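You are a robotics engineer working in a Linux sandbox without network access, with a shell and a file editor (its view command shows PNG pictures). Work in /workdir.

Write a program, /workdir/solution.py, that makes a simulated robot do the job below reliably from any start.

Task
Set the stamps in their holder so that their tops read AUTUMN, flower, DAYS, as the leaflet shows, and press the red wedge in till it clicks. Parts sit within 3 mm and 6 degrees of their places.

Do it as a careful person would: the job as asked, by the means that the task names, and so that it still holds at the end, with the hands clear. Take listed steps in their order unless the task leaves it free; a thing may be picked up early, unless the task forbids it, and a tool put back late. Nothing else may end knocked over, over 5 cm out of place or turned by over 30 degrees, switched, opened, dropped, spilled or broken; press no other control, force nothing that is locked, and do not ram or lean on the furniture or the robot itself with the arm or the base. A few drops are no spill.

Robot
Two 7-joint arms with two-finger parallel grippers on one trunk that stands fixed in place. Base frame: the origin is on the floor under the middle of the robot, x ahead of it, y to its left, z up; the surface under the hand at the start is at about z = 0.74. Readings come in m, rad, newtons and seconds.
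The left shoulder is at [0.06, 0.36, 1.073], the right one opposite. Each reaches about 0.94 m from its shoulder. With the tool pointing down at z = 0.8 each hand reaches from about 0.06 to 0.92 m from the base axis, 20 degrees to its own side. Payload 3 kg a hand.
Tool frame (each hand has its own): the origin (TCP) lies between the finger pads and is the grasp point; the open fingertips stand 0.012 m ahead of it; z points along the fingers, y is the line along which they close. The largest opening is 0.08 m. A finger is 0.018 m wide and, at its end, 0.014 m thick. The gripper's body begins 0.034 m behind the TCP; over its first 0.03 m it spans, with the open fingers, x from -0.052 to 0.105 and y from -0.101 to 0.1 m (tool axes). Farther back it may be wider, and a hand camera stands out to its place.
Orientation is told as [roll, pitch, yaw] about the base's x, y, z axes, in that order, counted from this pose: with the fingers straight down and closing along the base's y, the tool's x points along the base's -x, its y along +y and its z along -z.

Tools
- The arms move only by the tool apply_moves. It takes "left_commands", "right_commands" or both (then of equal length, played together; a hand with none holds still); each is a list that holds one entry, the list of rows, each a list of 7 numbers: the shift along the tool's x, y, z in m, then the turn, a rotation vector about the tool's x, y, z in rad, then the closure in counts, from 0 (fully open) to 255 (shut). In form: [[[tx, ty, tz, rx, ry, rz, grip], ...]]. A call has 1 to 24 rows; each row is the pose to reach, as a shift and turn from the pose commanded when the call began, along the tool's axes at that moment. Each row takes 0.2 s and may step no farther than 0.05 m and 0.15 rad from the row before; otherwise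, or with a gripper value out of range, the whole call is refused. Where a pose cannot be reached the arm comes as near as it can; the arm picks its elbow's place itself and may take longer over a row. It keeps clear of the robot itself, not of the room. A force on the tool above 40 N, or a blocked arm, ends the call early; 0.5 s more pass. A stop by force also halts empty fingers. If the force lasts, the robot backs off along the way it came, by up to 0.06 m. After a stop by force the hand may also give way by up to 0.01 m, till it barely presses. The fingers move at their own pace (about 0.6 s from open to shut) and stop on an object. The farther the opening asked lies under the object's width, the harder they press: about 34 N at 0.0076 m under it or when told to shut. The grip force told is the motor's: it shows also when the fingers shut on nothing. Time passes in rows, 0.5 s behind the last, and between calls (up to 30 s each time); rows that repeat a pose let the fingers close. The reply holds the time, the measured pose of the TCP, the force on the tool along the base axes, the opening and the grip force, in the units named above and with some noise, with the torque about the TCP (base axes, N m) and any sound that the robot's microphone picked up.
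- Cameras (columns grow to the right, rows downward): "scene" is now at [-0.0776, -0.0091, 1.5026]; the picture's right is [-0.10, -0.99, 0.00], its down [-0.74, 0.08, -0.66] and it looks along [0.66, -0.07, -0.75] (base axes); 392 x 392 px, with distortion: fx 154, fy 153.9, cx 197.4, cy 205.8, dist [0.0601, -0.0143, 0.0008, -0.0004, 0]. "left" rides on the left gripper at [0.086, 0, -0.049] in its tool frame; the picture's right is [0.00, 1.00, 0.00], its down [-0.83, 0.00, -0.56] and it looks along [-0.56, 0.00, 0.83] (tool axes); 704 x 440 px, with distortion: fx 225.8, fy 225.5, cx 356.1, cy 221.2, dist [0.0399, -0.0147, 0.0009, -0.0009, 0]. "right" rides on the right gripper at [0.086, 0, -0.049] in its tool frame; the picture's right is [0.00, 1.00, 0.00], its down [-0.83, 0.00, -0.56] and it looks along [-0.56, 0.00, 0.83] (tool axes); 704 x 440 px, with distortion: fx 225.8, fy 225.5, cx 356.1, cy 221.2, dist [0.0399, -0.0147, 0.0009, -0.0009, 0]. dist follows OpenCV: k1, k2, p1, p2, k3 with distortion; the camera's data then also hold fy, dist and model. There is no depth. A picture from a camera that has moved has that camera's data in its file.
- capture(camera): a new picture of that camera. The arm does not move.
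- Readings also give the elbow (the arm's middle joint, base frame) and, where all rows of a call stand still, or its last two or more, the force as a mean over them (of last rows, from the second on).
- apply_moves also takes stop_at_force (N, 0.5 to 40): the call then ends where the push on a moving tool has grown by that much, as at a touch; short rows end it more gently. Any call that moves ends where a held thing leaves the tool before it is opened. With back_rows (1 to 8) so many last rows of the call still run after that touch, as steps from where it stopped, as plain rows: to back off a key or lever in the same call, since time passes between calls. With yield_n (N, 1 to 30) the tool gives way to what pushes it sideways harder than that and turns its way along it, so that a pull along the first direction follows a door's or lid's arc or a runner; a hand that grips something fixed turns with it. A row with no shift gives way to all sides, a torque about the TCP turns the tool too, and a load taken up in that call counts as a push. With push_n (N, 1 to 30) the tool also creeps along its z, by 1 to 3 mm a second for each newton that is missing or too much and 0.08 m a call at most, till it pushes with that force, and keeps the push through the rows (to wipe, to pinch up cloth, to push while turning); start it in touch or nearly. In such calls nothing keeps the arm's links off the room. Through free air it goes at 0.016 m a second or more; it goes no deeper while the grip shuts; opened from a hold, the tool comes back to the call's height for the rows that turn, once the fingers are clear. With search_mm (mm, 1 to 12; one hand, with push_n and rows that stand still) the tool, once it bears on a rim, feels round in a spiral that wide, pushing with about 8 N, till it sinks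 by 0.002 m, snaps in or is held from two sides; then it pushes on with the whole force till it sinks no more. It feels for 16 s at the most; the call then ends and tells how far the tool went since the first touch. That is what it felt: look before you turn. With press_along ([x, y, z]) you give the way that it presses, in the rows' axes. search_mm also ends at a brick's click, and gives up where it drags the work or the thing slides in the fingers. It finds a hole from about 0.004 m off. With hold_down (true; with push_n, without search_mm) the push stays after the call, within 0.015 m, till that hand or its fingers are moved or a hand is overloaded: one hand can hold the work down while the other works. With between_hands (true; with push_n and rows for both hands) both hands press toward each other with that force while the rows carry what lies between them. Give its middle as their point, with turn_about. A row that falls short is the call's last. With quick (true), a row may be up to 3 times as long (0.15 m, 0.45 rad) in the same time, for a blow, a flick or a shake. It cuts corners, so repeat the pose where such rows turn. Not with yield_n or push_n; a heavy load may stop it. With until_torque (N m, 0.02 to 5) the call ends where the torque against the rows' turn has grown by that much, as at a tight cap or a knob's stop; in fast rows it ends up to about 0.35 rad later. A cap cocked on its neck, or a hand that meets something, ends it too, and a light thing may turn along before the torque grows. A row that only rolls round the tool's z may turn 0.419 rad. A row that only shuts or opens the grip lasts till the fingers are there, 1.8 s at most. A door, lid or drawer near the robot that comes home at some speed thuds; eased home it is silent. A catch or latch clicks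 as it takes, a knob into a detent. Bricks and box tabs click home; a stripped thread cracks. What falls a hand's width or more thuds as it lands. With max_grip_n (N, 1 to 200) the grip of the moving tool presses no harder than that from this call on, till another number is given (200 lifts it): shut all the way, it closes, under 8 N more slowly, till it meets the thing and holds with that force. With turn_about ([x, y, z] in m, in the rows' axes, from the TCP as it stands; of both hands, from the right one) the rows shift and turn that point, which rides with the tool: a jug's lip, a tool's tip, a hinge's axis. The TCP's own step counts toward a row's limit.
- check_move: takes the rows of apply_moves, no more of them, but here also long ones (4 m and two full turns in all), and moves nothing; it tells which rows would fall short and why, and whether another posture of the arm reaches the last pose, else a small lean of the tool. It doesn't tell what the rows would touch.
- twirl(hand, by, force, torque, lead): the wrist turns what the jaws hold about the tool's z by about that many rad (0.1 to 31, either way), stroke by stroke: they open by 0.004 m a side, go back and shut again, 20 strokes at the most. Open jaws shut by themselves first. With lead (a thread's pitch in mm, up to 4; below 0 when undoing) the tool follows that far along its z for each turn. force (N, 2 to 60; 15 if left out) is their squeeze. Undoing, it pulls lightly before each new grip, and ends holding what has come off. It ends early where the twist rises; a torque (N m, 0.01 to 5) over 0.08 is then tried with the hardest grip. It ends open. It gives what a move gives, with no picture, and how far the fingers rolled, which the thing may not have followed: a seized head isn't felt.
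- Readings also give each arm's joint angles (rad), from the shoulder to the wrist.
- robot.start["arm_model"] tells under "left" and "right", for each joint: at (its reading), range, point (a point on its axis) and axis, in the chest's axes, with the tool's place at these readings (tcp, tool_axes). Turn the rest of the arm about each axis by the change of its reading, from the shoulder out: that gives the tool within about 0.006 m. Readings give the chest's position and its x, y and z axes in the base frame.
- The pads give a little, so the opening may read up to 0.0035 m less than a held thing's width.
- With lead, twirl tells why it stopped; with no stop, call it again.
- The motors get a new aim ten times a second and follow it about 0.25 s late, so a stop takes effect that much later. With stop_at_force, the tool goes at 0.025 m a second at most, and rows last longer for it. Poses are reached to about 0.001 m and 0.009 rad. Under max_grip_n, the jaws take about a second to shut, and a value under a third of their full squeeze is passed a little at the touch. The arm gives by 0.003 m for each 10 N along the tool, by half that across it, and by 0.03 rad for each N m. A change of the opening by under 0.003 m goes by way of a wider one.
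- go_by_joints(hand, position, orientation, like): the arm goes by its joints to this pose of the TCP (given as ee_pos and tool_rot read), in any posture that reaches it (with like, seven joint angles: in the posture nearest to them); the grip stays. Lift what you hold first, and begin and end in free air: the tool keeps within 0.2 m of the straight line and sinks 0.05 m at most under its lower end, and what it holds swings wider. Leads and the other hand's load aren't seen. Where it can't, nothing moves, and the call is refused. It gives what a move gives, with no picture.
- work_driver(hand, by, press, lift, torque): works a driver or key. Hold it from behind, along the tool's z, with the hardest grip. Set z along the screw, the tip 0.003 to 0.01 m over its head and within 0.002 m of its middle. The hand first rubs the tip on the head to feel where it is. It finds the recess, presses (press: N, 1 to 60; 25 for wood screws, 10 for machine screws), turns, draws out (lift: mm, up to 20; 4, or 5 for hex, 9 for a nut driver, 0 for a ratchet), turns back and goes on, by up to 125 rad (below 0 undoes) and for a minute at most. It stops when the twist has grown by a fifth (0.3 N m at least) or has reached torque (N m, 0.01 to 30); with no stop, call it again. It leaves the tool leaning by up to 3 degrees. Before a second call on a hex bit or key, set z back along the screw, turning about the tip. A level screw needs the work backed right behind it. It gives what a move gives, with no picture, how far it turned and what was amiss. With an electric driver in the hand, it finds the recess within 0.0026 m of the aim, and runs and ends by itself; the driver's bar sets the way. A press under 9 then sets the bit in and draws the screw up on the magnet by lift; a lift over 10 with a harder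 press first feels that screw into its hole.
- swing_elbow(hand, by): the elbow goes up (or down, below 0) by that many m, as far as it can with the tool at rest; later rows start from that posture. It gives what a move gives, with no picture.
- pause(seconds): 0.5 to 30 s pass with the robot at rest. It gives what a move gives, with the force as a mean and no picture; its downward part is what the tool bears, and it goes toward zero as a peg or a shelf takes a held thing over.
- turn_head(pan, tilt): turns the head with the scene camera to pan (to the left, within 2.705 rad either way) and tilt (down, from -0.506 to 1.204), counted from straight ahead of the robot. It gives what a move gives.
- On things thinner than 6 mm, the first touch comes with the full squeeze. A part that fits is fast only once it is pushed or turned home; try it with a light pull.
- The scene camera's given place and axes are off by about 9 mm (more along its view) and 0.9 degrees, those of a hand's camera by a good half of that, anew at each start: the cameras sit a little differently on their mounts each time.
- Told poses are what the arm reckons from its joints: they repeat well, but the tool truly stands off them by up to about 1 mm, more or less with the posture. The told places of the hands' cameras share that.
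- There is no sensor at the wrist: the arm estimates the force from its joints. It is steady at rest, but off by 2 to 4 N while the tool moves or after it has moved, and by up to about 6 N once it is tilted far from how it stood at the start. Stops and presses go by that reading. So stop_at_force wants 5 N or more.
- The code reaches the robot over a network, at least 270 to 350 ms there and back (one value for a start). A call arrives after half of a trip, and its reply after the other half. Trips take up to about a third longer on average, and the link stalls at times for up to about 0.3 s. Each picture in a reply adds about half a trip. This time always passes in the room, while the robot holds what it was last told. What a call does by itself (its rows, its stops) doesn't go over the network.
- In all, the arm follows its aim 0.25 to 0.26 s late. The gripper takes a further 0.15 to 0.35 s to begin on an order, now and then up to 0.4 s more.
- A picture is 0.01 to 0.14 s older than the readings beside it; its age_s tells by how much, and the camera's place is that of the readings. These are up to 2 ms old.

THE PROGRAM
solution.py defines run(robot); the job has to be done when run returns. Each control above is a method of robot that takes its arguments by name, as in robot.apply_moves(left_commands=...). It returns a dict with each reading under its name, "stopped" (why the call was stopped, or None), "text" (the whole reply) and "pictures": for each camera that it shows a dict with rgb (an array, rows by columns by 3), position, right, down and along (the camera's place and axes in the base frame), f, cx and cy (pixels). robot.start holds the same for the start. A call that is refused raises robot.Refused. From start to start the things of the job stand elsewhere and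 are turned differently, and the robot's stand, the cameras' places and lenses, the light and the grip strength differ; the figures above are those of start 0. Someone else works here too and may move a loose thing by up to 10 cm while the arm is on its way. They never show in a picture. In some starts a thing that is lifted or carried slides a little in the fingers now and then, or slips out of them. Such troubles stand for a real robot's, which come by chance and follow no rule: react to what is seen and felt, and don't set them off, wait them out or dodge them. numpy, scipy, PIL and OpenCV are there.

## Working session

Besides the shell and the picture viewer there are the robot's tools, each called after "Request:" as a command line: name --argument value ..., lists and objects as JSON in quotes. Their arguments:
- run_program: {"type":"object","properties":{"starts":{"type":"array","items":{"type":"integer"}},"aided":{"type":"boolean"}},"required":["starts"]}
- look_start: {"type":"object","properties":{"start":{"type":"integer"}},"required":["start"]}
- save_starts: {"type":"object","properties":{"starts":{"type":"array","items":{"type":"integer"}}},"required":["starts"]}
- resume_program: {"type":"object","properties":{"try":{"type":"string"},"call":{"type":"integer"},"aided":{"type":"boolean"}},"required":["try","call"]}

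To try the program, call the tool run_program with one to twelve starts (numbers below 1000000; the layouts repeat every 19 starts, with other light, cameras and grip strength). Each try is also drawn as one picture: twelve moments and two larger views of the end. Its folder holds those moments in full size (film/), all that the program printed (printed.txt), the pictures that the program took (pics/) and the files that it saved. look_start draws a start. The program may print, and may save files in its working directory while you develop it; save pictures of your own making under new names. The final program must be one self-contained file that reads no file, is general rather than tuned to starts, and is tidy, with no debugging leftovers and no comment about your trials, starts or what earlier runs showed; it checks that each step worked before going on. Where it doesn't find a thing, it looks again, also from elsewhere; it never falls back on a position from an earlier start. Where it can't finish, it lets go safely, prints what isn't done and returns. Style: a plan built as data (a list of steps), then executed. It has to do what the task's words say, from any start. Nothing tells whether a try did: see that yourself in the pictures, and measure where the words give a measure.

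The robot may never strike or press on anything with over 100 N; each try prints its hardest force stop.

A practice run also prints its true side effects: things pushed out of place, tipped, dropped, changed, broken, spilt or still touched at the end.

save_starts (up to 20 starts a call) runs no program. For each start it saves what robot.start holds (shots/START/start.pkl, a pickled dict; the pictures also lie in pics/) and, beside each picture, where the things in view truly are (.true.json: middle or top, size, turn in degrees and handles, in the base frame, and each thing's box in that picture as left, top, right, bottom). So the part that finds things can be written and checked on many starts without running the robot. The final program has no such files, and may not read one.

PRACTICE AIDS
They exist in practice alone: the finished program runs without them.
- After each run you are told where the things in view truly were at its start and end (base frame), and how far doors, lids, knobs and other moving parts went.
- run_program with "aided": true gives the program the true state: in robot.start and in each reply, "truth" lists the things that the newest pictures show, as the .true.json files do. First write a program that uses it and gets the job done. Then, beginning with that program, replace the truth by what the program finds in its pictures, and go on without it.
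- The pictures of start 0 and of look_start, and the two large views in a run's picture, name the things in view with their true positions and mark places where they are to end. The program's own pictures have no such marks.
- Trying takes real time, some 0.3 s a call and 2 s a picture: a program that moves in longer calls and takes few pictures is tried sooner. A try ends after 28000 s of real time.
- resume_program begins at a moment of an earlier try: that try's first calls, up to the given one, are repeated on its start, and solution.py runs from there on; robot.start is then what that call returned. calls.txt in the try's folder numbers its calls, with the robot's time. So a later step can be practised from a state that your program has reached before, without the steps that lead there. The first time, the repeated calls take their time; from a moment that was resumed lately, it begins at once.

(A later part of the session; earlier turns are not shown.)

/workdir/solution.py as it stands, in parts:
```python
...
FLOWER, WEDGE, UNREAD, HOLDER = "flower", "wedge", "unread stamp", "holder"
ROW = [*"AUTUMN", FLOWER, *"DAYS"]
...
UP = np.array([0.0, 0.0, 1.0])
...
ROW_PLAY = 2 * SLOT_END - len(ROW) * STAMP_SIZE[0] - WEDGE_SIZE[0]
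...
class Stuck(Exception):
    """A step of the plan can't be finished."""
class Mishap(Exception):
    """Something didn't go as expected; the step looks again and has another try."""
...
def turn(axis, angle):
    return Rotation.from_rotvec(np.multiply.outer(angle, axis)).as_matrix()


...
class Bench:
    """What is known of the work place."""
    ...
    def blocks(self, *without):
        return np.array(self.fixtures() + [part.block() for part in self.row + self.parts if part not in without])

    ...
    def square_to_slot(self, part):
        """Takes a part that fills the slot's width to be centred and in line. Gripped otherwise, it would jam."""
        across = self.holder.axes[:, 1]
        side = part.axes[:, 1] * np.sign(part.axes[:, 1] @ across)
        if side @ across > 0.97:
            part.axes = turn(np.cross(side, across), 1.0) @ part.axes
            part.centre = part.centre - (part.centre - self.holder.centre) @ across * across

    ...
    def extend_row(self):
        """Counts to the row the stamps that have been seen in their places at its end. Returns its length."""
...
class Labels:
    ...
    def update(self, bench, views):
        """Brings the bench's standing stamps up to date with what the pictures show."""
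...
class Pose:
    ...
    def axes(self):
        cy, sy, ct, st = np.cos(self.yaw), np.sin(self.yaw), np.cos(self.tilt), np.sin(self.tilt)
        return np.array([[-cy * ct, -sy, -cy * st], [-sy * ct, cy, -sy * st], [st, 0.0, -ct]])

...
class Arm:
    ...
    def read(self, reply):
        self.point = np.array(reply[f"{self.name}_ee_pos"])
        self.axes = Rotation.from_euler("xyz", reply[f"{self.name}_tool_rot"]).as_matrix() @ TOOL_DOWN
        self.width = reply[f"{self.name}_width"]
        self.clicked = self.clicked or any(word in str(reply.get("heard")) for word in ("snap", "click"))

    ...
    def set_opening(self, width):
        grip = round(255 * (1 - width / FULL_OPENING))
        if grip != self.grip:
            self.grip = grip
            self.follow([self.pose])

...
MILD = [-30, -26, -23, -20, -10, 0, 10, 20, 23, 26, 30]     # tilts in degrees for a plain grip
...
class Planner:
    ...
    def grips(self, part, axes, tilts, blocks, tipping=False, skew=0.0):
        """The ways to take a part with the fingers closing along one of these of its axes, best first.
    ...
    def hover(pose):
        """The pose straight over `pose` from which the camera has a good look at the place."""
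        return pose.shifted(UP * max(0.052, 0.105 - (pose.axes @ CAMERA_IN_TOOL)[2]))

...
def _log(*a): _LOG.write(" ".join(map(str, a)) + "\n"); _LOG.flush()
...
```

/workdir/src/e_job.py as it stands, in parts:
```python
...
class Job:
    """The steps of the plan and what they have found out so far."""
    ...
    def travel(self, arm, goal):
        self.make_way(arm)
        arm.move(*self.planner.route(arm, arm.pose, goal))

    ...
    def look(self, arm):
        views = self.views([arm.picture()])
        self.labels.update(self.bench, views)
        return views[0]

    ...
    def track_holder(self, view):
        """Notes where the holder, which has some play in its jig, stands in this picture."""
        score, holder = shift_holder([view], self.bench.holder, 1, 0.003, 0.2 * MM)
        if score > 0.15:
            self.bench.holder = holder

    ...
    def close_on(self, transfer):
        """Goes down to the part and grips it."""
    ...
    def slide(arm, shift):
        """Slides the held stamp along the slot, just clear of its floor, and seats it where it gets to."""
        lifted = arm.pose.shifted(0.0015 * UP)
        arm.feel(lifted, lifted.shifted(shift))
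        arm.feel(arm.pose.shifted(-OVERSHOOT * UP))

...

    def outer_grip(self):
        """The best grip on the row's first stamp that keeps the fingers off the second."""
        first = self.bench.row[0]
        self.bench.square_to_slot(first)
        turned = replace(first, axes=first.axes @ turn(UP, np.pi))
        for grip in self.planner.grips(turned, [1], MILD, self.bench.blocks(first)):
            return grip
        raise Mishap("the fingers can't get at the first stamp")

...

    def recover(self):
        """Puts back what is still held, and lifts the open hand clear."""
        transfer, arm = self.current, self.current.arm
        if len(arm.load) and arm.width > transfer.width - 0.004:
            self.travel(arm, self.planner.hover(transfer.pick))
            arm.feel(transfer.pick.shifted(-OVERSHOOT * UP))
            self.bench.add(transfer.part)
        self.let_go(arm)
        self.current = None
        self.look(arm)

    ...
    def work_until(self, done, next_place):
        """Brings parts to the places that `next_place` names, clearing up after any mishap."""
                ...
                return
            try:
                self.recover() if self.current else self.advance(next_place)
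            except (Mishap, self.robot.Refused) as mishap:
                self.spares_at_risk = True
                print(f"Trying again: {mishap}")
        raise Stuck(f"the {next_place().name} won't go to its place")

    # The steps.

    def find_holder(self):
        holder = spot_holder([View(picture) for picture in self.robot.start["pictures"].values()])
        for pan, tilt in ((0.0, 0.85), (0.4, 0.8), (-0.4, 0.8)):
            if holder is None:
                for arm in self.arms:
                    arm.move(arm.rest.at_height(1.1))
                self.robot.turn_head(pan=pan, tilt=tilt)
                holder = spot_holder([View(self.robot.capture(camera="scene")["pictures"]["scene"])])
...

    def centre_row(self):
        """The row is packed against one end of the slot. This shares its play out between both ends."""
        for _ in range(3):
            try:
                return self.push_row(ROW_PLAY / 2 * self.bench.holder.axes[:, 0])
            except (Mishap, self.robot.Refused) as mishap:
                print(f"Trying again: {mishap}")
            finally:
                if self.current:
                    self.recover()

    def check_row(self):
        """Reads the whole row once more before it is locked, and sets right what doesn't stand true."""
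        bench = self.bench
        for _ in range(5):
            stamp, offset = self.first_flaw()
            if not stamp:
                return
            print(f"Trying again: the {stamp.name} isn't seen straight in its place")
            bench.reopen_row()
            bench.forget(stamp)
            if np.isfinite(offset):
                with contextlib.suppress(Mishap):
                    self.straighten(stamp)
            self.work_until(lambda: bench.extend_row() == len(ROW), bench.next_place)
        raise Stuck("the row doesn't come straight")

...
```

Request:
run_program --starts '[100,101,102,103,104,105]' --aided true

```text
start 100: the program ran to its end; ended at 713 s after 405 calls; force stops 0; side effects: none; picture: runs/030_start100/film.png
truly, at the start (base frame, m): letter a stamp middle [0.754, -0.145, 0.776], turned -133.0 degrees; letter a stamp middle [0.66, -0.133, 0.776], turned 62.0 degrees; letter d stamp middle [0.573, -0.162, 0.776], turned -61.0 degrees; letter m stamp middle [0.757, 0.139, 0.776], turned 86.0 degrees; letter n stamp middle [0.692, -0.06, 0.776], turned -15.0 degrees; letter s stamp middle [0.673, -0.324, 0.776], turned -119.0 degrees; letter t stamp middle [0.736, -0.028, 0.776], turned -139.0 degrees; letter u stamp middle [0.567, -0.301, 0.776], turned -60.0 degrees; letter u stamp middle [0.798, -0.231, 0.776], turned 139.0 degrees; letter y stamp middle [0.676, -0.389, 0.776], turned 63.0 degrees; flower stamp middle [0.85, -0.036, 0.776], turned 111.0 degrees; locking wedge middle [0.878, -0.111, 0.776], turned -164.0 degrees; letter o stamp middle [0.63, 0.08, 0.776], turned -104.0 degrees; letter e stamp middle [0.685, 0.19, 0.776], turned -98.0 degrees; stamp project board middle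 [0.73, -0.07, 0.755], turned -90.0 degrees; letter r stamp middle [0.74, -0.22, 0.776], turned -81.0 degrees
truly, at the end (base frame, m): letter a stamp middle [0.805, 0.026, 0.78], turned -90.0 degrees; letter a stamp middle [0.806, -0.118, 0.78], turned -90.0 degrees; letter d stamp middle [0.806, -0.1, 0.78], turned -90.0 degrees; letter m stamp middle [0.806, -0.046, 0.78], turned -90.0 degrees; letter n stamp middle [0.806, -0.064, 0.78], turned -90.0 degrees; letter s stamp middle [0.806, -0.154, 0.78], turned -90.0 degrees; letter t stamp middle [0.805, -0.01, 0.78], turned -90.0 degrees; letter u stamp middle [0.805, -0.028, 0.78], turned -90.0 degrees; letter u stamp middle [0.805, 0.008, 0.78], turned -90.0 degrees; letter y stamp middle [0.806, -0.136, 0.78], turned -90.0 degrees; flower stamp middle [0.806, -0.082, 0.78], turned 90.0 degrees; locking wedge middle [0.806, -0.17, 0.783], turned -90.0 degrees
Trying again: stopped in row 1 (left hand): the held thing left the tool; the commanded pose is now the measured one
The stamps are set and the wedge has clicked.

start 101: the program ran to its end; ended at 826 s after 458 calls; force stops 0; side effects: none; picture: runs/030_start101/film.png
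truly, at the start (base frame, m): letter a stamp middle [0.614, 0.076, 0.776], turned -47.0 degrees; letter a stamp middle [0.547, 0.316, 0.776], turned 158.0 degrees; letter d stamp middle [0.801, -0.037, 0.776], turned -154.0 degrees; letter m stamp middle [0.537, 0.146, 0.776], turned 150.0 degrees; letter n stamp middle [0.552, 0.069, 0.776], turned 171.0 degrees; letter s stamp middle [0.46, 0.069, 0.749], turned -120.0 degrees; letter t stamp middle [0.524, -0.112, 0.776], turned -6.0 degrees; letter u stamp middle [0.759, -0.231, 0.776], turned -66.0 degrees; letter u stamp middle [0.826, 0.105, 0.776], turned 172.0 degrees; letter y stamp middle [0.815, -0.101, 0.776], turned 38.0 degrees; flower stamp middle [0.696, -0.21, 0.776], turned -143.0 degrees; locking wedge middle [0.634, -0.075, 0.776], turned 45.0 degrees; letter o stamp middle [0.58, 0.23, 0.776], turned -104.0 degrees; letter e stamp middle [0.635, 0.34, 0.776], turned -98.0 degrees; letter r stamp middle [0.69, -0.07, 0.776], turned -81.0 degrees; stamp project board middle [0.68, 0.08, 0.755], turned -90.0 degrees
truly, at the end (base frame, m): letter a stamp middle [0.756, 0.177, 0.78], turned -90.0 degrees; letter a stamp middle [0.756, 0.033, 0.78], turned -90.0 degrees; letter d stamp middle [0.756, 0.051, 0.78], turned -90.0 degrees; letter m stamp middle [0.756, 0.105, 0.78], turned -90.0 degrees; letter n stamp middle [0.755, 0.087, 0.78], turned 90.0 degrees; letter s stamp middle [0.755, -0.003, 0.78], turned -92.0 degrees; letter t stamp middle [0.756, 0.141, 0.78], turned -90.0 degrees; letter u stamp middle [0.756, 0.123, 0.78], turned -90.0 degrees; letter u stamp middle [0.756, 0.159, 0.78], turned -90.0 degrees; letter y stamp middle [0.756, 0.015, 0.78], turned -91.0 degrees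; flower stamp middle [0.756, 0.069, 0.78], turned 90.0 degrees; locking wedge middle [0.756, -0.019, 0.783], turned 90.0 degrees; letter e stamp middle [0.635, 0.34, 0.776], turned -98.0 degrees; letter o stamp middle [0.58, 0.23, 0.776], turned -104.0 degrees; cloth middle [0.674, 0.583, 0.746], its own corners [[0.536, 0.686, 0.743], [0.535, 0.478, 0.745], [0.825, 0.503, 0.741], [0.811, 0.642, 0.741]], 59% lying open
The stamps are set and the wedge has clicked.

start 102: the program ran to its end; ended at 805 s after 456 calls; force stops 0; side effects: none; picture: runs/030_start102/film.png
truly, at the start (base frame, m): letter a stamp middle [0.714, 0.4, 0.776], turned 130.0 degrees; letter a stamp middle [0.473, 0.121, 0.749], turned 35.0 degrees; letter d stamp middle [0.736, 0.258, 0.776], turned 145.0 degrees; letter m stamp middle [0.797, 0.076, 0.776], turned -177.0 degrees; letter n stamp middle [0.597, 0.379, 0.776], turned 43.0 degrees; letter s stamp middle [0.684, 0.162, 0.776], turned 97.0 degrees; letter t stamp middle [0.486, -0.026, 0.758], turned -135.0 degrees; letter u stamp middle [0.567, 0.168, 0.776], turned 99.0 degrees; letter u stamp middle [0.609, 0.107, 0.776], turned 145.0 degrees; letter y stamp middle [0.653, 0.064, 0.776], turned 61.0 degrees; flower stamp middle [0.603, 0.153, 0.776], turned -170.0 degrees; locking wedge middle [0.557, -0.292, 0.746], turned -88.0 degrees; letter e stamp middle [0.635, 0.34, 0.776], turned -98.0 degrees; letter o stamp middle [0.58, 0.23, 0.776], turned -104.0 degrees; letter r stamp middle [0.69, -0.07, 0.776], turned -81.0 degrees; cloth middle [0.674, 0.583, 0.746], its own corners [[0.536, 0.685, 0.743], [0.535, 0.478, 0.745], [0.825, 0.503, 0.741], [0.812, 0.641, 0.741]], 59% lying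 open
truly, at the end (base frame, m): letter a stamp middle [0.754, 0.176, 0.78], turned -90.0 degrees; letter a stamp middle [0.755, 0.032, 0.78], turned -90.0 degrees; letter d stamp middle [0.754, 0.05, 0.78], turned -90.0 degrees; letter m stamp middle [0.755, 0.104, 0.78], turned -90.0 degrees; letter n stamp middle [0.755, 0.086, 0.78], turned 90.0 degrees; letter s stamp middle [0.755, -0.004, 0.78], turned -90.0 degrees; letter t stamp middle [0.755, 0.14, 0.78], turned -90.0 degrees; letter u stamp middle [0.755, 0.122, 0.78], turned -90.0 degrees; letter u stamp middle [0.755, 0.158, 0.78], turned -90.0 degrees; letter y stamp middle [0.755, 0.014, 0.78], turned -90.0 degrees; flower stamp middle [0.755, 0.068, 0.78], turned -90.0 degrees; locking wedge middle [0.755, -0.02, 0.783], turned 90.0 degrees; letter e stamp middle [0.635, 0.34, 0.776], turned -98.0 degrees; letter o stamp middle [0.58, 0.23, 0.776], turned -104.0 degrees; cloth middle [0.674, 0.583, 0.746], its own corners [[0.536, 0.685, 0.743], [0.535, 0.478, 0.745], [0.825, 0.503, 0.741], [0.812, 0.641, 0.741]], 59% lying open
Trying again: stopped in row 14 (left hand): the held thing left the tool; the commanded pose is now the measured one
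The stamps are set and the wedge has clicked.

start 103: the program ran to its end; ended at 717 s after 413 calls; force stops 0; side effects: none; picture: runs/030_start103/film.png
truly, at the start (base frame, m): letter a stamp middle [0.784, 0.186, 0.776], turned 96.0 degrees; letter a stamp middle [0.637, 0.273, 0.776], turned -93.0 degrees; letter d stamp middle [0.624, -0.077, 0.776], turned 107.0 degrees; letter m stamp middle [0.539, 0.014, 0.776], turned 67.0 degrees; letter n stamp middle [0.559, -0.088, 0.776], turned 90.0 degrees; letter s stamp middle [0.8, -0.22, 0.776], turned 168.0 degrees; letter t stamp middle [0.573, -0.029, 0.776], turned -141.0 degrees; letter u stamp middle [0.69, -0.356, 0.776], turned 96.0 degrees; letter u stamp middle [0.583, -0.323, 0.776], turned -178.0 degrees; letter y stamp middle [0.768, -0.26, 0.776], turned 131.0 degrees; flower stamp middle [0.639, -0.343, 0.776], turned 49.0 degrees; locking wedge middle [0.824, -0.087, 0.776], turned 101.0 degrees; letter o stamp middle [0.58, 0.13, 0.776], turned -104.0 degrees; letter e stamp middle [0.635, 0.24, 0.776], turned -98.0 degrees; letter r stamp middle [0.69, -0.17, 0.776], turned -81.0 degrees; stamp project board middle [0.68, -0.02, 0.755], turned -90.0 degrees
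truly, at the end (base frame, m): letter a stamp middle [0.754, 0.076, 0.78], turned -90.0 degrees; letter a stamp middle [0.755, -0.068, 0.78], turned -90.0 degrees; letter d stamp middle [0.755, -0.05, 0.78], turned -90.0 degrees; letter m stamp middle [0.755, 0.004, 0.78], turned -90.0 degrees; letter n stamp middle [0.755, -0.014, 0.78], turned 90.0 degrees; letter s stamp middle [0.756, -0.104, 0.78], turned -90.0 degrees; letter t stamp middle [0.755, 0.04, 0.78], turned -90.0 degrees; letter u stamp middle [0.755, 0.022, 0.78], turned -90.0 degrees; letter u stamp middle [0.754, 0.058, 0.78], turned -90.0 degrees; letter y stamp middle [0.755, -0.086, 0.78], turned -90.0 degrees; flower stamp middle [0.755, -0.032, 0.78], turned 90.0 degrees; locking wedge middle [0.755, -0.12, 0.783], turned 90.0 degrees; cloth middle [0.674, 0.483, 0.746], its own corners [[0.536, 0.585, 0.743], [0.535, 0.378, 0.745], [0.825, 0.403, 0.741], [0.812, 0.541, 0.741]], 59% lying open; letter e stamp middle [0.635, 0.24, 0.776], turned -98.0 degrees
The stamps are set and the wedge has clicked.

start 104: the program ran to its end; ended at 822 s after 467 calls; force stops 0; side effects: none; picture: runs/030_start104/film.png
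truly, at the start (base frame, m): letter a stamp middle [0.53, 0.211, 0.776], turned 121.0 degrees; letter a stamp middle [0.77, 0.017, 0.776], turned 110.0 degrees; letter d stamp middle [0.562, 0.25, 0.776], turned 117.0 degrees; letter m stamp middle [0.599, -0.055, 0.776], turned 60.0 degrees; letter n stamp middle [0.613, 0.252, 0.776], turned 84.0 degrees; letter s stamp middle [0.593, -0.264, 0.776], turned -25.0 degrees; letter t stamp middle [0.793, -0.282, 0.776], turned 115.0 degrees; letter u stamp middle [0.469, -0.149, 0.776], turned -131.0 degrees; letter u stamp middle [0.696, -0.239, 0.776], turned -18.0 degrees; letter y stamp middle [0.564, -0.195, 0.776], turned -88.0 degrees; flower stamp middle [0.57, 0.037, 0.776], turned 139.0 degrees; locking wedge middle [0.538, -0.337, 0.776], turned 62.0 degrees; letter e stamp middle [0.585, 0.19, 0.776], turned -98.0 degrees; letter o stamp middle [0.53, 0.08, 0.776], turned -104.0 degrees; letter r stamp middle [0.64, -0.22, 0.776], turned -81.0 degrees; cloth middle [0.624, 0.433, 0.746], its own corners [[0.486, 0.535, 0.743], [0.485, 0.328, 0.745], [0.775, 0.353, 0.741], [0.761, 0.492, 0.741]], 59% lying open
truly, at the end (base frame, m): letter a stamp middle [0.705, -0.117, 0.78], turned -90.0 degrees; letter a stamp middle [0.706, 0.027, 0.78], turned -90.0 degrees; letter d stamp middle [0.705, -0.099, 0.78], turned -90.0 degrees; letter m stamp middle [0.705, -0.045, 0.78], turned -90.0 degrees; letter n stamp middle [0.705, -0.063, 0.78], turned 90.0 degrees; letter s stamp middle [0.705, -0.153, 0.78], turned -90.0 degrees; letter t stamp middle [0.706, -0.009, 0.78], turned -90.0 degrees; letter u stamp middle [0.705, -0.027, 0.78], turned -90.0 degrees; letter u stamp middle [0.706, 0.009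, 0.78], turned -90.0 degrees; letter y stamp middle [0.705, -0.135, 0.78], turned -90.0 degrees; flower stamp middle [0.705, -0.081, 0.78], turned 90.0 degrees; locking wedge middle [0.705, -0.169, 0.783], turned 90.0 degrees; cloth middle [0.624, 0.433, 0.746], its own corners [[0.486, 0.535, 0.743], [0.485, 0.328, 0.745], [0.775, 0.353, 0.741], [0.761, 0.492, 0.741]], 59% lying open; letter e stamp middle [0.585, 0.19, 0.776], turned -98.0 degrees
Trying again: stopped in row 17 (right hand): the held thing left the tool; the commanded pose is now the measured one
The stamps are set and the wedge has clicked.

start 105: the program ran to its end; ended at 602 s after 376 calls; force stops 0; side effects: none; picture: runs/030_start105/film.png
truly, at the start (base frame, m): letter a stamp middle [0.62, 0.104, 0.776], turned -33.0 degrees; letter a stamp middle [0.693, 0.195, 0.776], turned 68.0 degrees; letter d stamp middle [0.557, 0.029, 0.776], turned -52.0 degrees; letter m stamp middle [0.634, 0.233, 0.776], turned -122.0 degrees; letter n stamp middle [0.537, 0.085, 0.776], turned 128.0 degrees; letter s stamp middle [0.558, -0.183, 0.776], turned 50.0 degrees; letter t stamp middle [0.803, 0.149, 0.776], turned 17.0 degrees; letter u stamp middle [0.642, 0.317, 0.776], turned 84.0 degrees; letter u stamp middle [0.809, -0.148, 0.776], turned -13.0 degrees; letter y stamp middle [0.549, -0.088, 0.776], turned -169.0 degrees; flower stamp middle [0.487, -0.083, 0.749], turned -66.0 degrees; locking wedge middle [0.607, -0.152, 0.776], turned -143.0 degrees; letter o stamp middle [0.58, 0.28, 0.776], turned -104.0 degrees; letter e stamp middle [0.635, 0.39, 0.776], turned -98.0 degrees; letter r stamp middle [0.69, -0.02, 0.776], turned -81.0 degrees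; stamp project board middle [0.68, 0.13, 0.755], turned -90.0 degrees
truly, at the end (base frame, m): letter a stamp middle [0.756, 0.083, 0.78], turned -90.0 degrees; letter a stamp middle [0.756, 0.227, 0.78], turned -90.0 degrees; letter d stamp middle [0.756, 0.101, 0.78], turned -90.0 degrees; letter m stamp middle [0.756, 0.155, 0.78], turned -90.0 degrees; letter n stamp middle [0.756, 0.137, 0.78], turned 90.0 degrees; letter s stamp middle [0.756, 0.047, 0.78], turned -90.0 degrees; letter t stamp middle [0.756, 0.191, 0.78], turned -90.0 degrees; letter u stamp middle [0.756, 0.209, 0.78], turned -90.0 degrees; letter u stamp middle [0.756, 0.173, 0.78], turned -90.0 degrees; letter y stamp middle [0.756, 0.065, 0.78], turned -90.0 degrees; flower stamp middle [0.756, 0.119, 0.78], turned 90.0 degrees; locking wedge middle [0.755, 0.031, 0.783], turned -90.0 degrees; letter e stamp middle [0.635, 0.39, 0.776], turned -98.0 degrees; letter o stamp middle [0.58, 0.28, 0.776], turned -104.0 degrees; cloth middle [0.674, 0.633, 0.746], its own corners [[0.536, 0.736, 0.743], [0.535, 0.528, 0.745], [0.825, 0.553, 0.741], [0.811, 0.692, 0.741]], 59% lying open
Trying again: stopped in row 14 (left hand): the held thing left the tool; the commanded pose is now the measured one
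The stamps are set and the wedge has clicked.
```

```bash
cd /workdir && for s in 100 101 102 103 104 105; do echo == $s; awk '/^CENTRE$/{f=1} /^CHECK_ROW/{f=0} f' runs/030_start$s/log.txt | grep -v "pic" | sed -E 's/ q4,7=[^ ]+//' | cut -c1-200 | tail -10; done
```

```text
== 100
    #361 623s l n19 p[805.3, 32.0, 888.3] r[-0.0, -20.0, -90.0] f[-0.9, -1.4, -1.2] w36.0 
    #363 625s l n1 p[805.6, 32.2, 888.8] r[-0.0, -20.0, -90.0] f[0.0, -0.9, -2.2] w36.0 
    #364 630s l n18 F p[805.6, 32.3, 800.8] r[-0.0, -20.0, -90.0] f[1.6, -0.5, -1.3] w36.0 
    #365 631s l n1 p[805.7, 32.6, 800.8] r[-0.0, -20.0, -90.0] f[1.7, 0.6, -3.1] w21.3 
  gripped holder [0.806, -0.069, 0.768] A-97.0 U-79.0 T-61.0 U-43.0 M-25.0 N-7.0 flower11.0 D29.0 A47.0 Y65.0 S83.0
    #366 632s l n2 F p[805.4, 31.4, 802.4] r[-0.0, -20.0, -90.0] f[1.2, 1.1, -3.0] w21.3 
    #367 634s l n3 F p[806.3, 31.4, 800.7] r[-0.0, -20.0, -90.0] f[1.5, -0.8, -1.3] w21.3 {'stopped': 'touch'}
    #368 636s l n1 p[805.4, 31.4, 800.7] r[0.0, -20.0, -90.0] f[1.3, -1.0, -2.8] w31.1 
    #369 637s l n3 p[805.5, 31.3, 887.7] r[0.0, -20.0, -90.0] f[0.8, -0.4, -3.1] w31.1 
CENTRED holder [0.806, -0.069, 0.768] A-95.0 U-77.0 T-59.0 U-41.0 M-23.0 N-5.0 flower13.0 D31.0 A49.0 Y67.0 S85.0
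== 101
    #421 760s l n15 p[756.2, 180.8, 850.7] r[-0.0, -0.0, -90.0] f[-0.6, 3.2, 0.1] w36.2 
    #423 762s l n1 p[757.6, 180.2, 852.0] r[-0.0, -0.0, -90.0] f[0.0, 3.9, -0.7] w36.2 
    #424 765s l n12 F p[757.7, 179.6, 796.0] r[-0.0, -0.0, -90.0] f[-0.8, 2.7, -1.6] w36.2 
    #425 767s l n1 p[756.8, 179.4, 795.7] r[-0.0, -0.0, -90.0] f[-3.7, 1.7, 0.0] w21.2 
  gripped holder [0.755, 0.081, 0.768] A-97.0 U-79.0 T-61.0 U-43.0 M-25.0 N-7.0 flower11.0 D29.0 A48.0 Y66.0 S84.0
    #426 768s l n2 F p[756.9, 179.1, 796.0] r[-0.0, -0.0, -90.0] f[-5.4, 3.5, -1.0] w21.2 
    #427 769s l n3 F p[756.6, 178.8, 795.5] r[0.0, -0.0, -90.0] f[-2.9, 1.2, 0.7] w21.2 {'stopped': 'touch'}
    #428 771s l n1 p[757.7, 178.7, 795.6] r[0.0, -0.0, -90.0] f[-2.2, 2.6, -0.1] w31.3 
    #429 772s l n2 p[757.1, 178.7, 851.4] r[0.0, -0.0, -90.0] f[-1.6, 1.9, -1.3] w31.3 
CENTRED holder [0.756, 0.081, 0.768] A-96.0 U-78.0 T-60.0 U-42.0 M-24.0 N-6.0 flower12.0 D30.0 A48.0 Y66.0 S84.0
== 102
    #364 628s l n5 p[754.1, 182.0, 852.5] r[0.0, 0.0, -90.0] f[2.3, 2.1, -0.5] w36.4 
    #366 630s l n1 p[754.1, 181.5, 852.6] r[0.0, 0.0, -90.0] f[1.8, 0.9, 0.4] w36.4 
    #367 633s l n12 F p[754.6, 180.7, 796.7] r[0.0, -0.0, -90.0] f[0.5, 1.8, 1.3] w36.4 
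    #368 635s l n1 p[754.8, 181.0, 796.2] r[0.0, -0.0, -90.0] f[0.9, 2.1, 1.4] w21.5 
  gripped holder [0.755, 0.081, 0.768] A-97.0 U-79.0 T-61.0 U-43.0 M-25.0 N-7.0 flower11.0 D30.0 A48.0 Y66.0 S84.0
    #369 636s l n2 F p[754.7, 180.1, 797.5] r[0.0, -0.0, -90.0] f[0.1, 2.7, 1.2] w21.5 
    #370 637s l n3 F p[754.9, 179.3, 795.9] r[0.0, -0.0, -90.0] f[0.8, 1.8, 2.0] w21.5 {'stopped': 'touch'}
    #371 639s l n1 p[754.9, 179.2, 795.8] r[0.0, -0.0, -90.0] f[0.7, 1.7, 1.7] w31.5 
    #372 640s l n2 p[754.5, 179.6, 852.0] r[0.0, -0.0, -90.0] f[1.4, 0.2, 0.1] w31.5 
CENTRED holder [0.755, 0.081, 0.768] A-95.0 U-77.0 T-59.0 U-41.0 M-23.0 N-5.0 flower13.0 D31.0 A49.0 Y67.0 S85.0
== 103
    #353 607s l n17 p[755.3, 80.4, 851.6] r[-0.0, -0.0, -90.0] f[1.1, -0.7, 0.1] w36.0 
    #355 608s l n1 p[753.7, 79.2, 851.7] r[0.0, -0.0, -90.0] f[0.5, -1.0, 0.5] w36.0 
    #356 612s l n12 F p[754.5, 80.0, 796.7] r[0.0, -0.0, -90.0] f[1.6, 0.6, 1.1] w36.0 
    #357 613s l n1 p[754.7, 79.9, 796.8] r[0.0, -0.0, -90.0] f[2.8, -0.7, 1.0] w21.1 
  gripped holder [0.755, -0.019, 0.768] A-97.0 U-79.0 T-61.0 U-43.0 M-25.0 N-7.0 flower11.0 D30.0 A48.0 Y66.0 S84.0
    #358 615s l n2 F p[754.8, 79.1, 797.9] r[0.0, -0.0, -90.0] f[1.3, 1.0, 0.5] w21.1 
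    #359 616s l n3 F p[754.8, 78.2, 796.4] r[0.0, -0.0, -90.0] f[1.2, 0.4, -0.3] w21.1 {'stopped': 'touch'}
    #360 617s l n1 p[754.8, 78.2, 796.3] r[0.0, -0.0, -90.0] f[1.5, 0.1, -0.1] w31.3 
    #361 619s l n2 p[754.2, 78.3, 851.8] r[0.0, -0.0, -90.0] f[1.9, -0.7, -1.0] w31.3 
CENTRED holder [0.755, -0.019, 0.768] A-95.0 U-77.0 T-59.0 U-41.0 M-23.0 N-5.0 flower13.0 D31.0 A49.0 Y67.0 S85.0
== 104
    #418 734s r n5 p[704.3, 27.9, 852.5] r[0.0, 0.0, 90.0] f[-0.1, -2.0, -2.0] w36.4 
    #420 735s r n1 p[704.9, 29.9, 852.1] r[0.0, -0.0, 90.0] f[1.3, -3.5, -2.9] w36.4 
    #421 739s r n12 F p[705.9, 29.7, 795.6] r[0.0, -0.0, 90.0] f[-0.4, -2.1, -0.6] w36.4 
    #422 740s r n1 p[705.9, 29.6, 795.8] r[0.0, -0.0, 90.0] f[0.0, -3.8, 0.2] w21.4 
  gripped holder [0.705, -0.069, 0.768] A-97.0 U-79.0 T-61.0 U-43.0 M-25.0 N-7.0 flower11.0 D29.0 A47.0 Y65.0 S84.0
    #423 741s r n2 F p[705.7, 28.6, 797.3] r[0.0, -0.0, 90.0] f[1.2, -2.7, -2.7] w21.4 
    #424 743s r n3 F p[705.8, 28.7, 795.6] r[0.0, -0.0, 90.0] f[1.6, -4.4, -1.6] w21.4 {'stopped': 'touch'}
    #425 744s r n1 p[705.8, 28.6, 795.5] r[0.0, -0.0, 90.0] f[1.0, -4.0, -1.2] w31.3 
    #426 745s r n2 p[705.9, 28.5, 850.8] r[0.0, -0.0, 90.0] f[1.5, -2.9, -3.5] w31.3 
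CENTRED holder [0.705, -0.069, 0.768] A-96.0 U-78.0 T-60.0 U-42.0 M-24.0 N-6.0 flower12.0 D30.0 A48.0 Y66.0 S84.0
== 105
    #333 532s l n5 p[756.0, 228.8, 852.6] r[-0.0, 0.0, -90.0] f[1.7, -0.3, -1.5] w36.5 
    #335 535s l n1 p[755.7, 229.7, 852.3] r[-0.0, 0.0, -90.0] f[1.6, -0.8, -1.4] w36.5 
    #336 538s l n12 F p[756.3, 229.7, 795.8] r[-0.0, 0.0, -90.0] f[0.2, 1.0, -0.4] w36.5 
    #337 539s l n1 p[756.1, 229.9, 796.6] r[0.0, -0.0, -90.0] f[-0.9, 2.2, -0.7] w21.7 
  gripped holder [0.755, 0.131, 0.768] A-97.0 U-79.0 T-61.0 U-43.0 M-25.0 N-7.0 flower11.0 D29.0 A47.0 Y65.0 S84.0
    #338 540s l n2 F p[756.2, 229.1, 797.7] r[0.0, -0.0, -90.0] f[-0.6, 2.4, -1.9] w21.7 
    #339 542s l n3 F p[756.2, 228.8, 796.3] r[0.0, -0.0, -90.0] f[-0.3, 1.6, -1.3] w21.7 {'stopped': 'touch'}
    #340 543s l n1 p[756.2, 228.8, 796.2] r[-0.0, -0.0, -90.0] f[-0.4, 1.4, -1.1] w31.5 
    #341 544s l n2 p[756.3, 228.8, 852.1] r[-0.0, -0.0, -90.0] f[0.4, -0.1, -1.1] w31.5 
CENTRED holder [0.755, 0.131, 0.768] A-96.0 U-78.0 T-60.0 U-42.0 M-24.0 N-6.0 flower12.0 D30.0 A48.0 Y66.0 S84.0
```

```bash
cd /workdir && for s in 100 101 102 103 104 105; do echo == $s; awk '/^ADVANCE 11/{f=1} f' runs/030_start$s/log.txt | grep -E " F p|MISHAP|holder|PRESS" | sed -E 's/ q4,7=[^ ]+//' | cut -c1-200 | tail -4; done
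```

```text
== 100
    #390 680s r n18 F p[870.7, -113.4, 791.5] r[0.0, -20.0, 16.0] f[-0.9, 3.1, 0.5] w36.4 
  gripped holder [0.806, -0.069, 0.768] A-95.0 U-77.0 T-59.0 U-41.0 M-23.0 N-5.0 flower13.0 D31.0 A49.0 Y67.0 S85.0
    #395 692s r n20 F p[806.1, -178.5, 798.0] r[-0.0, -20.0, 90.0] f[-0.3, 4.2, 1.6] w21.3 {'stopped': 'touch', 'heard': 'snap'}
  holder holder [806.4, -71.9, 768.5] yaw -90 up 1 [true holder err [0.4, -2.9, 0.5] yaw -90.0 tilt 0]
== 101
    #450 809s r n12 F p[631.4, -77.5, 791.8] r[0.0, 0.0, 45.0] f[-1.1, 0.2, 0.1] w36.4 
  gripped holder [0.756, 0.081, 0.768] A-96.0 U-78.0 T-60.0 U-42.0 M-24.0 N-6.0 flower12.0 D30.0 A48.0 Y66.0 S84.0
    #455 819s r n14 F p[755.6, -23.0, 798.6] r[0.0, 0.0, 90.0] f[-0.3, -0.8, 0.5] w21.2 {'stopped': 'touch', 'heard': 'snap'}
  holder holder [755.6, 80.7, 768.5] yaw -90 up 1 [true holder err [-0.4, -0.3, 0.5] yaw -90.0 tilt 0]
== 102
    #441 773s r n12 F p[537.5, 18.9, 792.0] r[0.0, 0.0, 29.0] f[0.5, -0.6, -1.9] w36.3 
  gripped holder [0.755, 0.081, 0.768] A-95.0 U-77.0 T-59.0 U-41.0 M-23.0 N-5.0 flower13.0 D31.0 A49.0 Y67.0
    #446 783s r n15 F p[754.7, -22.1, 798.9] r[-0.0, -0.0, 90.0] f[4.1, -0.1, -3.5] w21.5 {'stopped': 'touch', 'heard': 'snap'}
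  holder holder [753.0, 80.8, 768.5] yaw -90 up 1 [true holder err [-2.0, -0.2, 0.5] yaw -90.0 tilt 0]
== 103
    #405 699s r n12 F p[539.3, 64.3, 791.6] r[-0.0, -0.0, 90.0] f[0.7, 1.1, 1.1] w36.0 
  gripped holder [0.755, -0.019, 0.768] A-95.0 U-77.0 T-59.0 U-41.0 M-23.0 N-5.0 flower13.0 D31.0 A49.0 Y67.0 S85.0
    #410 709s r n14 F p[756.0, -124.1, 798.6] r[0.0, 0.0, 90.0] f[-2.5, -1.3, 0.5] w21.1 {'stopped': 'touch', 'heard': 'snap'}
  holder holder [756.2, -20.6, 768.5] yaw -90 up 1 [true holder err [1.2, -1.6, 0.5] yaw -90.0 tilt 0]
== 104
    #451 787s r n14 F p[705.6, -173.9, 798.7] r[-0.0, 0.0, 90.0] f[1.3, -0.3, -1.8] w21.4 {'stopped': 'touch'}
  PRESS
    #456 796s r n15 F p[705.6, -169.9, 813.4] r[-0.0, 0.0, 90.0] f[0.4, -3.4, 0.4] w0.0 {'stopped': 'touch', 'heard': 'snap'}
  holder holder [704.8, -71.1, 768.5] yaw -90 up 1 [true holder err [-0.2, -2.1, 0.5] yaw -90.0 tilt 0]
== 105
    #362 575s l n12 F p[604.2, -154.5, 792.2] r[0.0, 0.0, -143.0] f[0.9, 1.0, 0.2] w36.5 
  gripped holder [0.755, 0.131, 0.768] A-96.0 U-78.0 T-60.0 U-42.0 M-24.0 N-6.0 flower12.0 D30.0 A48.0 Y66.0 S84.0
    #367 585s l n15 F p[756.0, 26.8, 798.6] r[-0.0, -0.0, -90.0] f[-2.1, 1.9, 0.1] w21.7 {'stopped': 'touch', 'heard': 'snap'}
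  holder holder [756.5, 129.9, 768.5] yaw -90 up 1 [true holder err [1.5, -1.1, 0.5] yaw -90.0 tilt 0]
```

```bash
cd /workdir && python3 - <<'EOF'
import re
s=open('src/e_job.py').read()
a=s.index('    def outer_grip(self):'); b=s.index('    def recover(self):')
s=s[:a]+'''    def outer_grip(self, arms):
        """The best grip of these arms on the row's first stamp that keeps the fingers off the second."""
        first = self.bench.row[0]
        self.bench.square_to_slot(first)
        turned = replace(first, axes=first.axes @ turn(UP, np.pi))
        for grip in self.planner.grips(turned, [1], MILD, self.bench.blocks(first)):
            if grip.arm in arms:
                return grip
        raise Mishap("the fingers can't get at the first stamp")

    def push_row(self, distance):
        """Grips the row's first stamp and pushes the others along with it. Returns how far it went."""
        grip = self.current = self.outer_grip(self.arms)
        grip.arm.set_opening(grip.opening)
        self.travel(grip.arm, self.planner.hover(grip.pick))
        self.track_holder(self.look(grip.arm))
        self.close_on(self.outer_grip([grip.arm]))
        start, along = grip.arm.point, self.bench.holder.axes[:, 0]
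        self.slide(grip.arm, distance * along)
        return (grip.arm.point - start) @ along

'''+s[b:]
a=s.index('    def centre_row(self):'); b=s.index('    def check_row(self):')
s=s[:a]+'''    def centre_row(self):
        """The row is packed against one end of the slot. This shares its play out between both ends."""
        to_go = ROW_PLAY / 2
        for _ in range(3):
            with contextlib.suppress(Mishap, self.robot.Refused):
                to_go -= self.push_row(to_go)
            self.complete_row()
            if to_go < ROW_PLAY / 4:
                return
        print("The row stays packed against the slot's end.")

'''+s[b:]
s=s.replace('''            self.work_until(lambda: bench.extend_row() == len(ROW), bench.next_place)
        raise Stuck("the row doesn't come straight")''','''            self.complete_row()
        raise Stuck("the row doesn't come straight")''')
s=s.replace('''    # The steps.
''','''    def complete_row(self):
        self.work_until(lambda: self.bench.extend_row() == len(ROW), self.bench.next_place)

    # The steps.
''')
open('src/e_job.py','w').write(s)
open('dev/wedgeoff.py','w').write('''

# ---- harness: wedge aimed off along the slot
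_np0 = Bench.next_place
_OFF = {}
def _np(s):
    p = _np0(s)
    if p.name == WEDGE and _OFF.get("on"):
        p.centre = p.centre + _OFF["d"] * p.axes[:, 0]
    return p
Bench.next_place = _np
_ins0 = Job.insert
def _ins(s, t):
    if t.part.name == WEDGE and "d" not in _OFF:
        import os
        k = int(os.getcwd().split("start")[-1]) if "start" in os.getcwd() else int(abs(s.robot.start["left_ee_pos"][0]) * 1e4)
        _OFF.update(on=True, d=[0.0015, -0.0015, 0.003, -0.003, 0.0045, -0.0045][k % 6])
        _log("WEDGE OFF", _OFF["d"], k)
    try: return _ins0(s, t)
    finally: _OFF["on"] = False
Job.insert = _ins
''')
EOF
python3 dev/mk.py dev && cat dev/wedgeoff.py >> solution.py && python3 -c "import ast;ast.parse(open('solution.py').read())"; head -20 dev/cock.py
```

```text
# ---- practice harness: lets stamps go high and beside the slot's middle, so that they come to lean
_rng = np.random.default_rng(int(_tm.time() * 1000) % 100000); _cocked = Counter()
_let_go = Job.let_go
def _let_go2(self, arm):
    n = len(self.bench.row)
    if _tb.extract_stack()[-2].name == "insert" and n < 11 and not _cocked[n]:
        _cocked[n] += 1; a = self.bench.holder.axes[:, 1] * _rng.choice([-1, 1]); along = self.bench.holder.axes[:, 0]
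        arm.follow([arm.pose.shifted(_rng.uniform(.003, .006) * along)])
        arm.follow([arm.pose.shifted(_rng.uniform(.010, .013) * UP)]); arm.follow([arm.pose.shifted(_rng.uniform(.0015, .003) * a)])
        _let_go(self, arm)
        T = [x for x in self.robot.capture(camera=arm.name)["truth"] if x["name"].startswith(("letter", "flower"))]
        x = min(T, key=lambda x: np.linalg.norm(x["centre"] - self.bench.place(n).centre)); _log("  COCKED", n, x["centre"], x["tilt"])
    else: _let_go(self, arm)
Job.let_go = _let_go2
_lock = Job.lock_row
def _lock2(self):
    _lock(self)
    T = self.robot.capture(camera="scene")["truth"] + self.robot.capture(camera="right")["truth"] + self.robot.capture(camera="left")["truth"]
```

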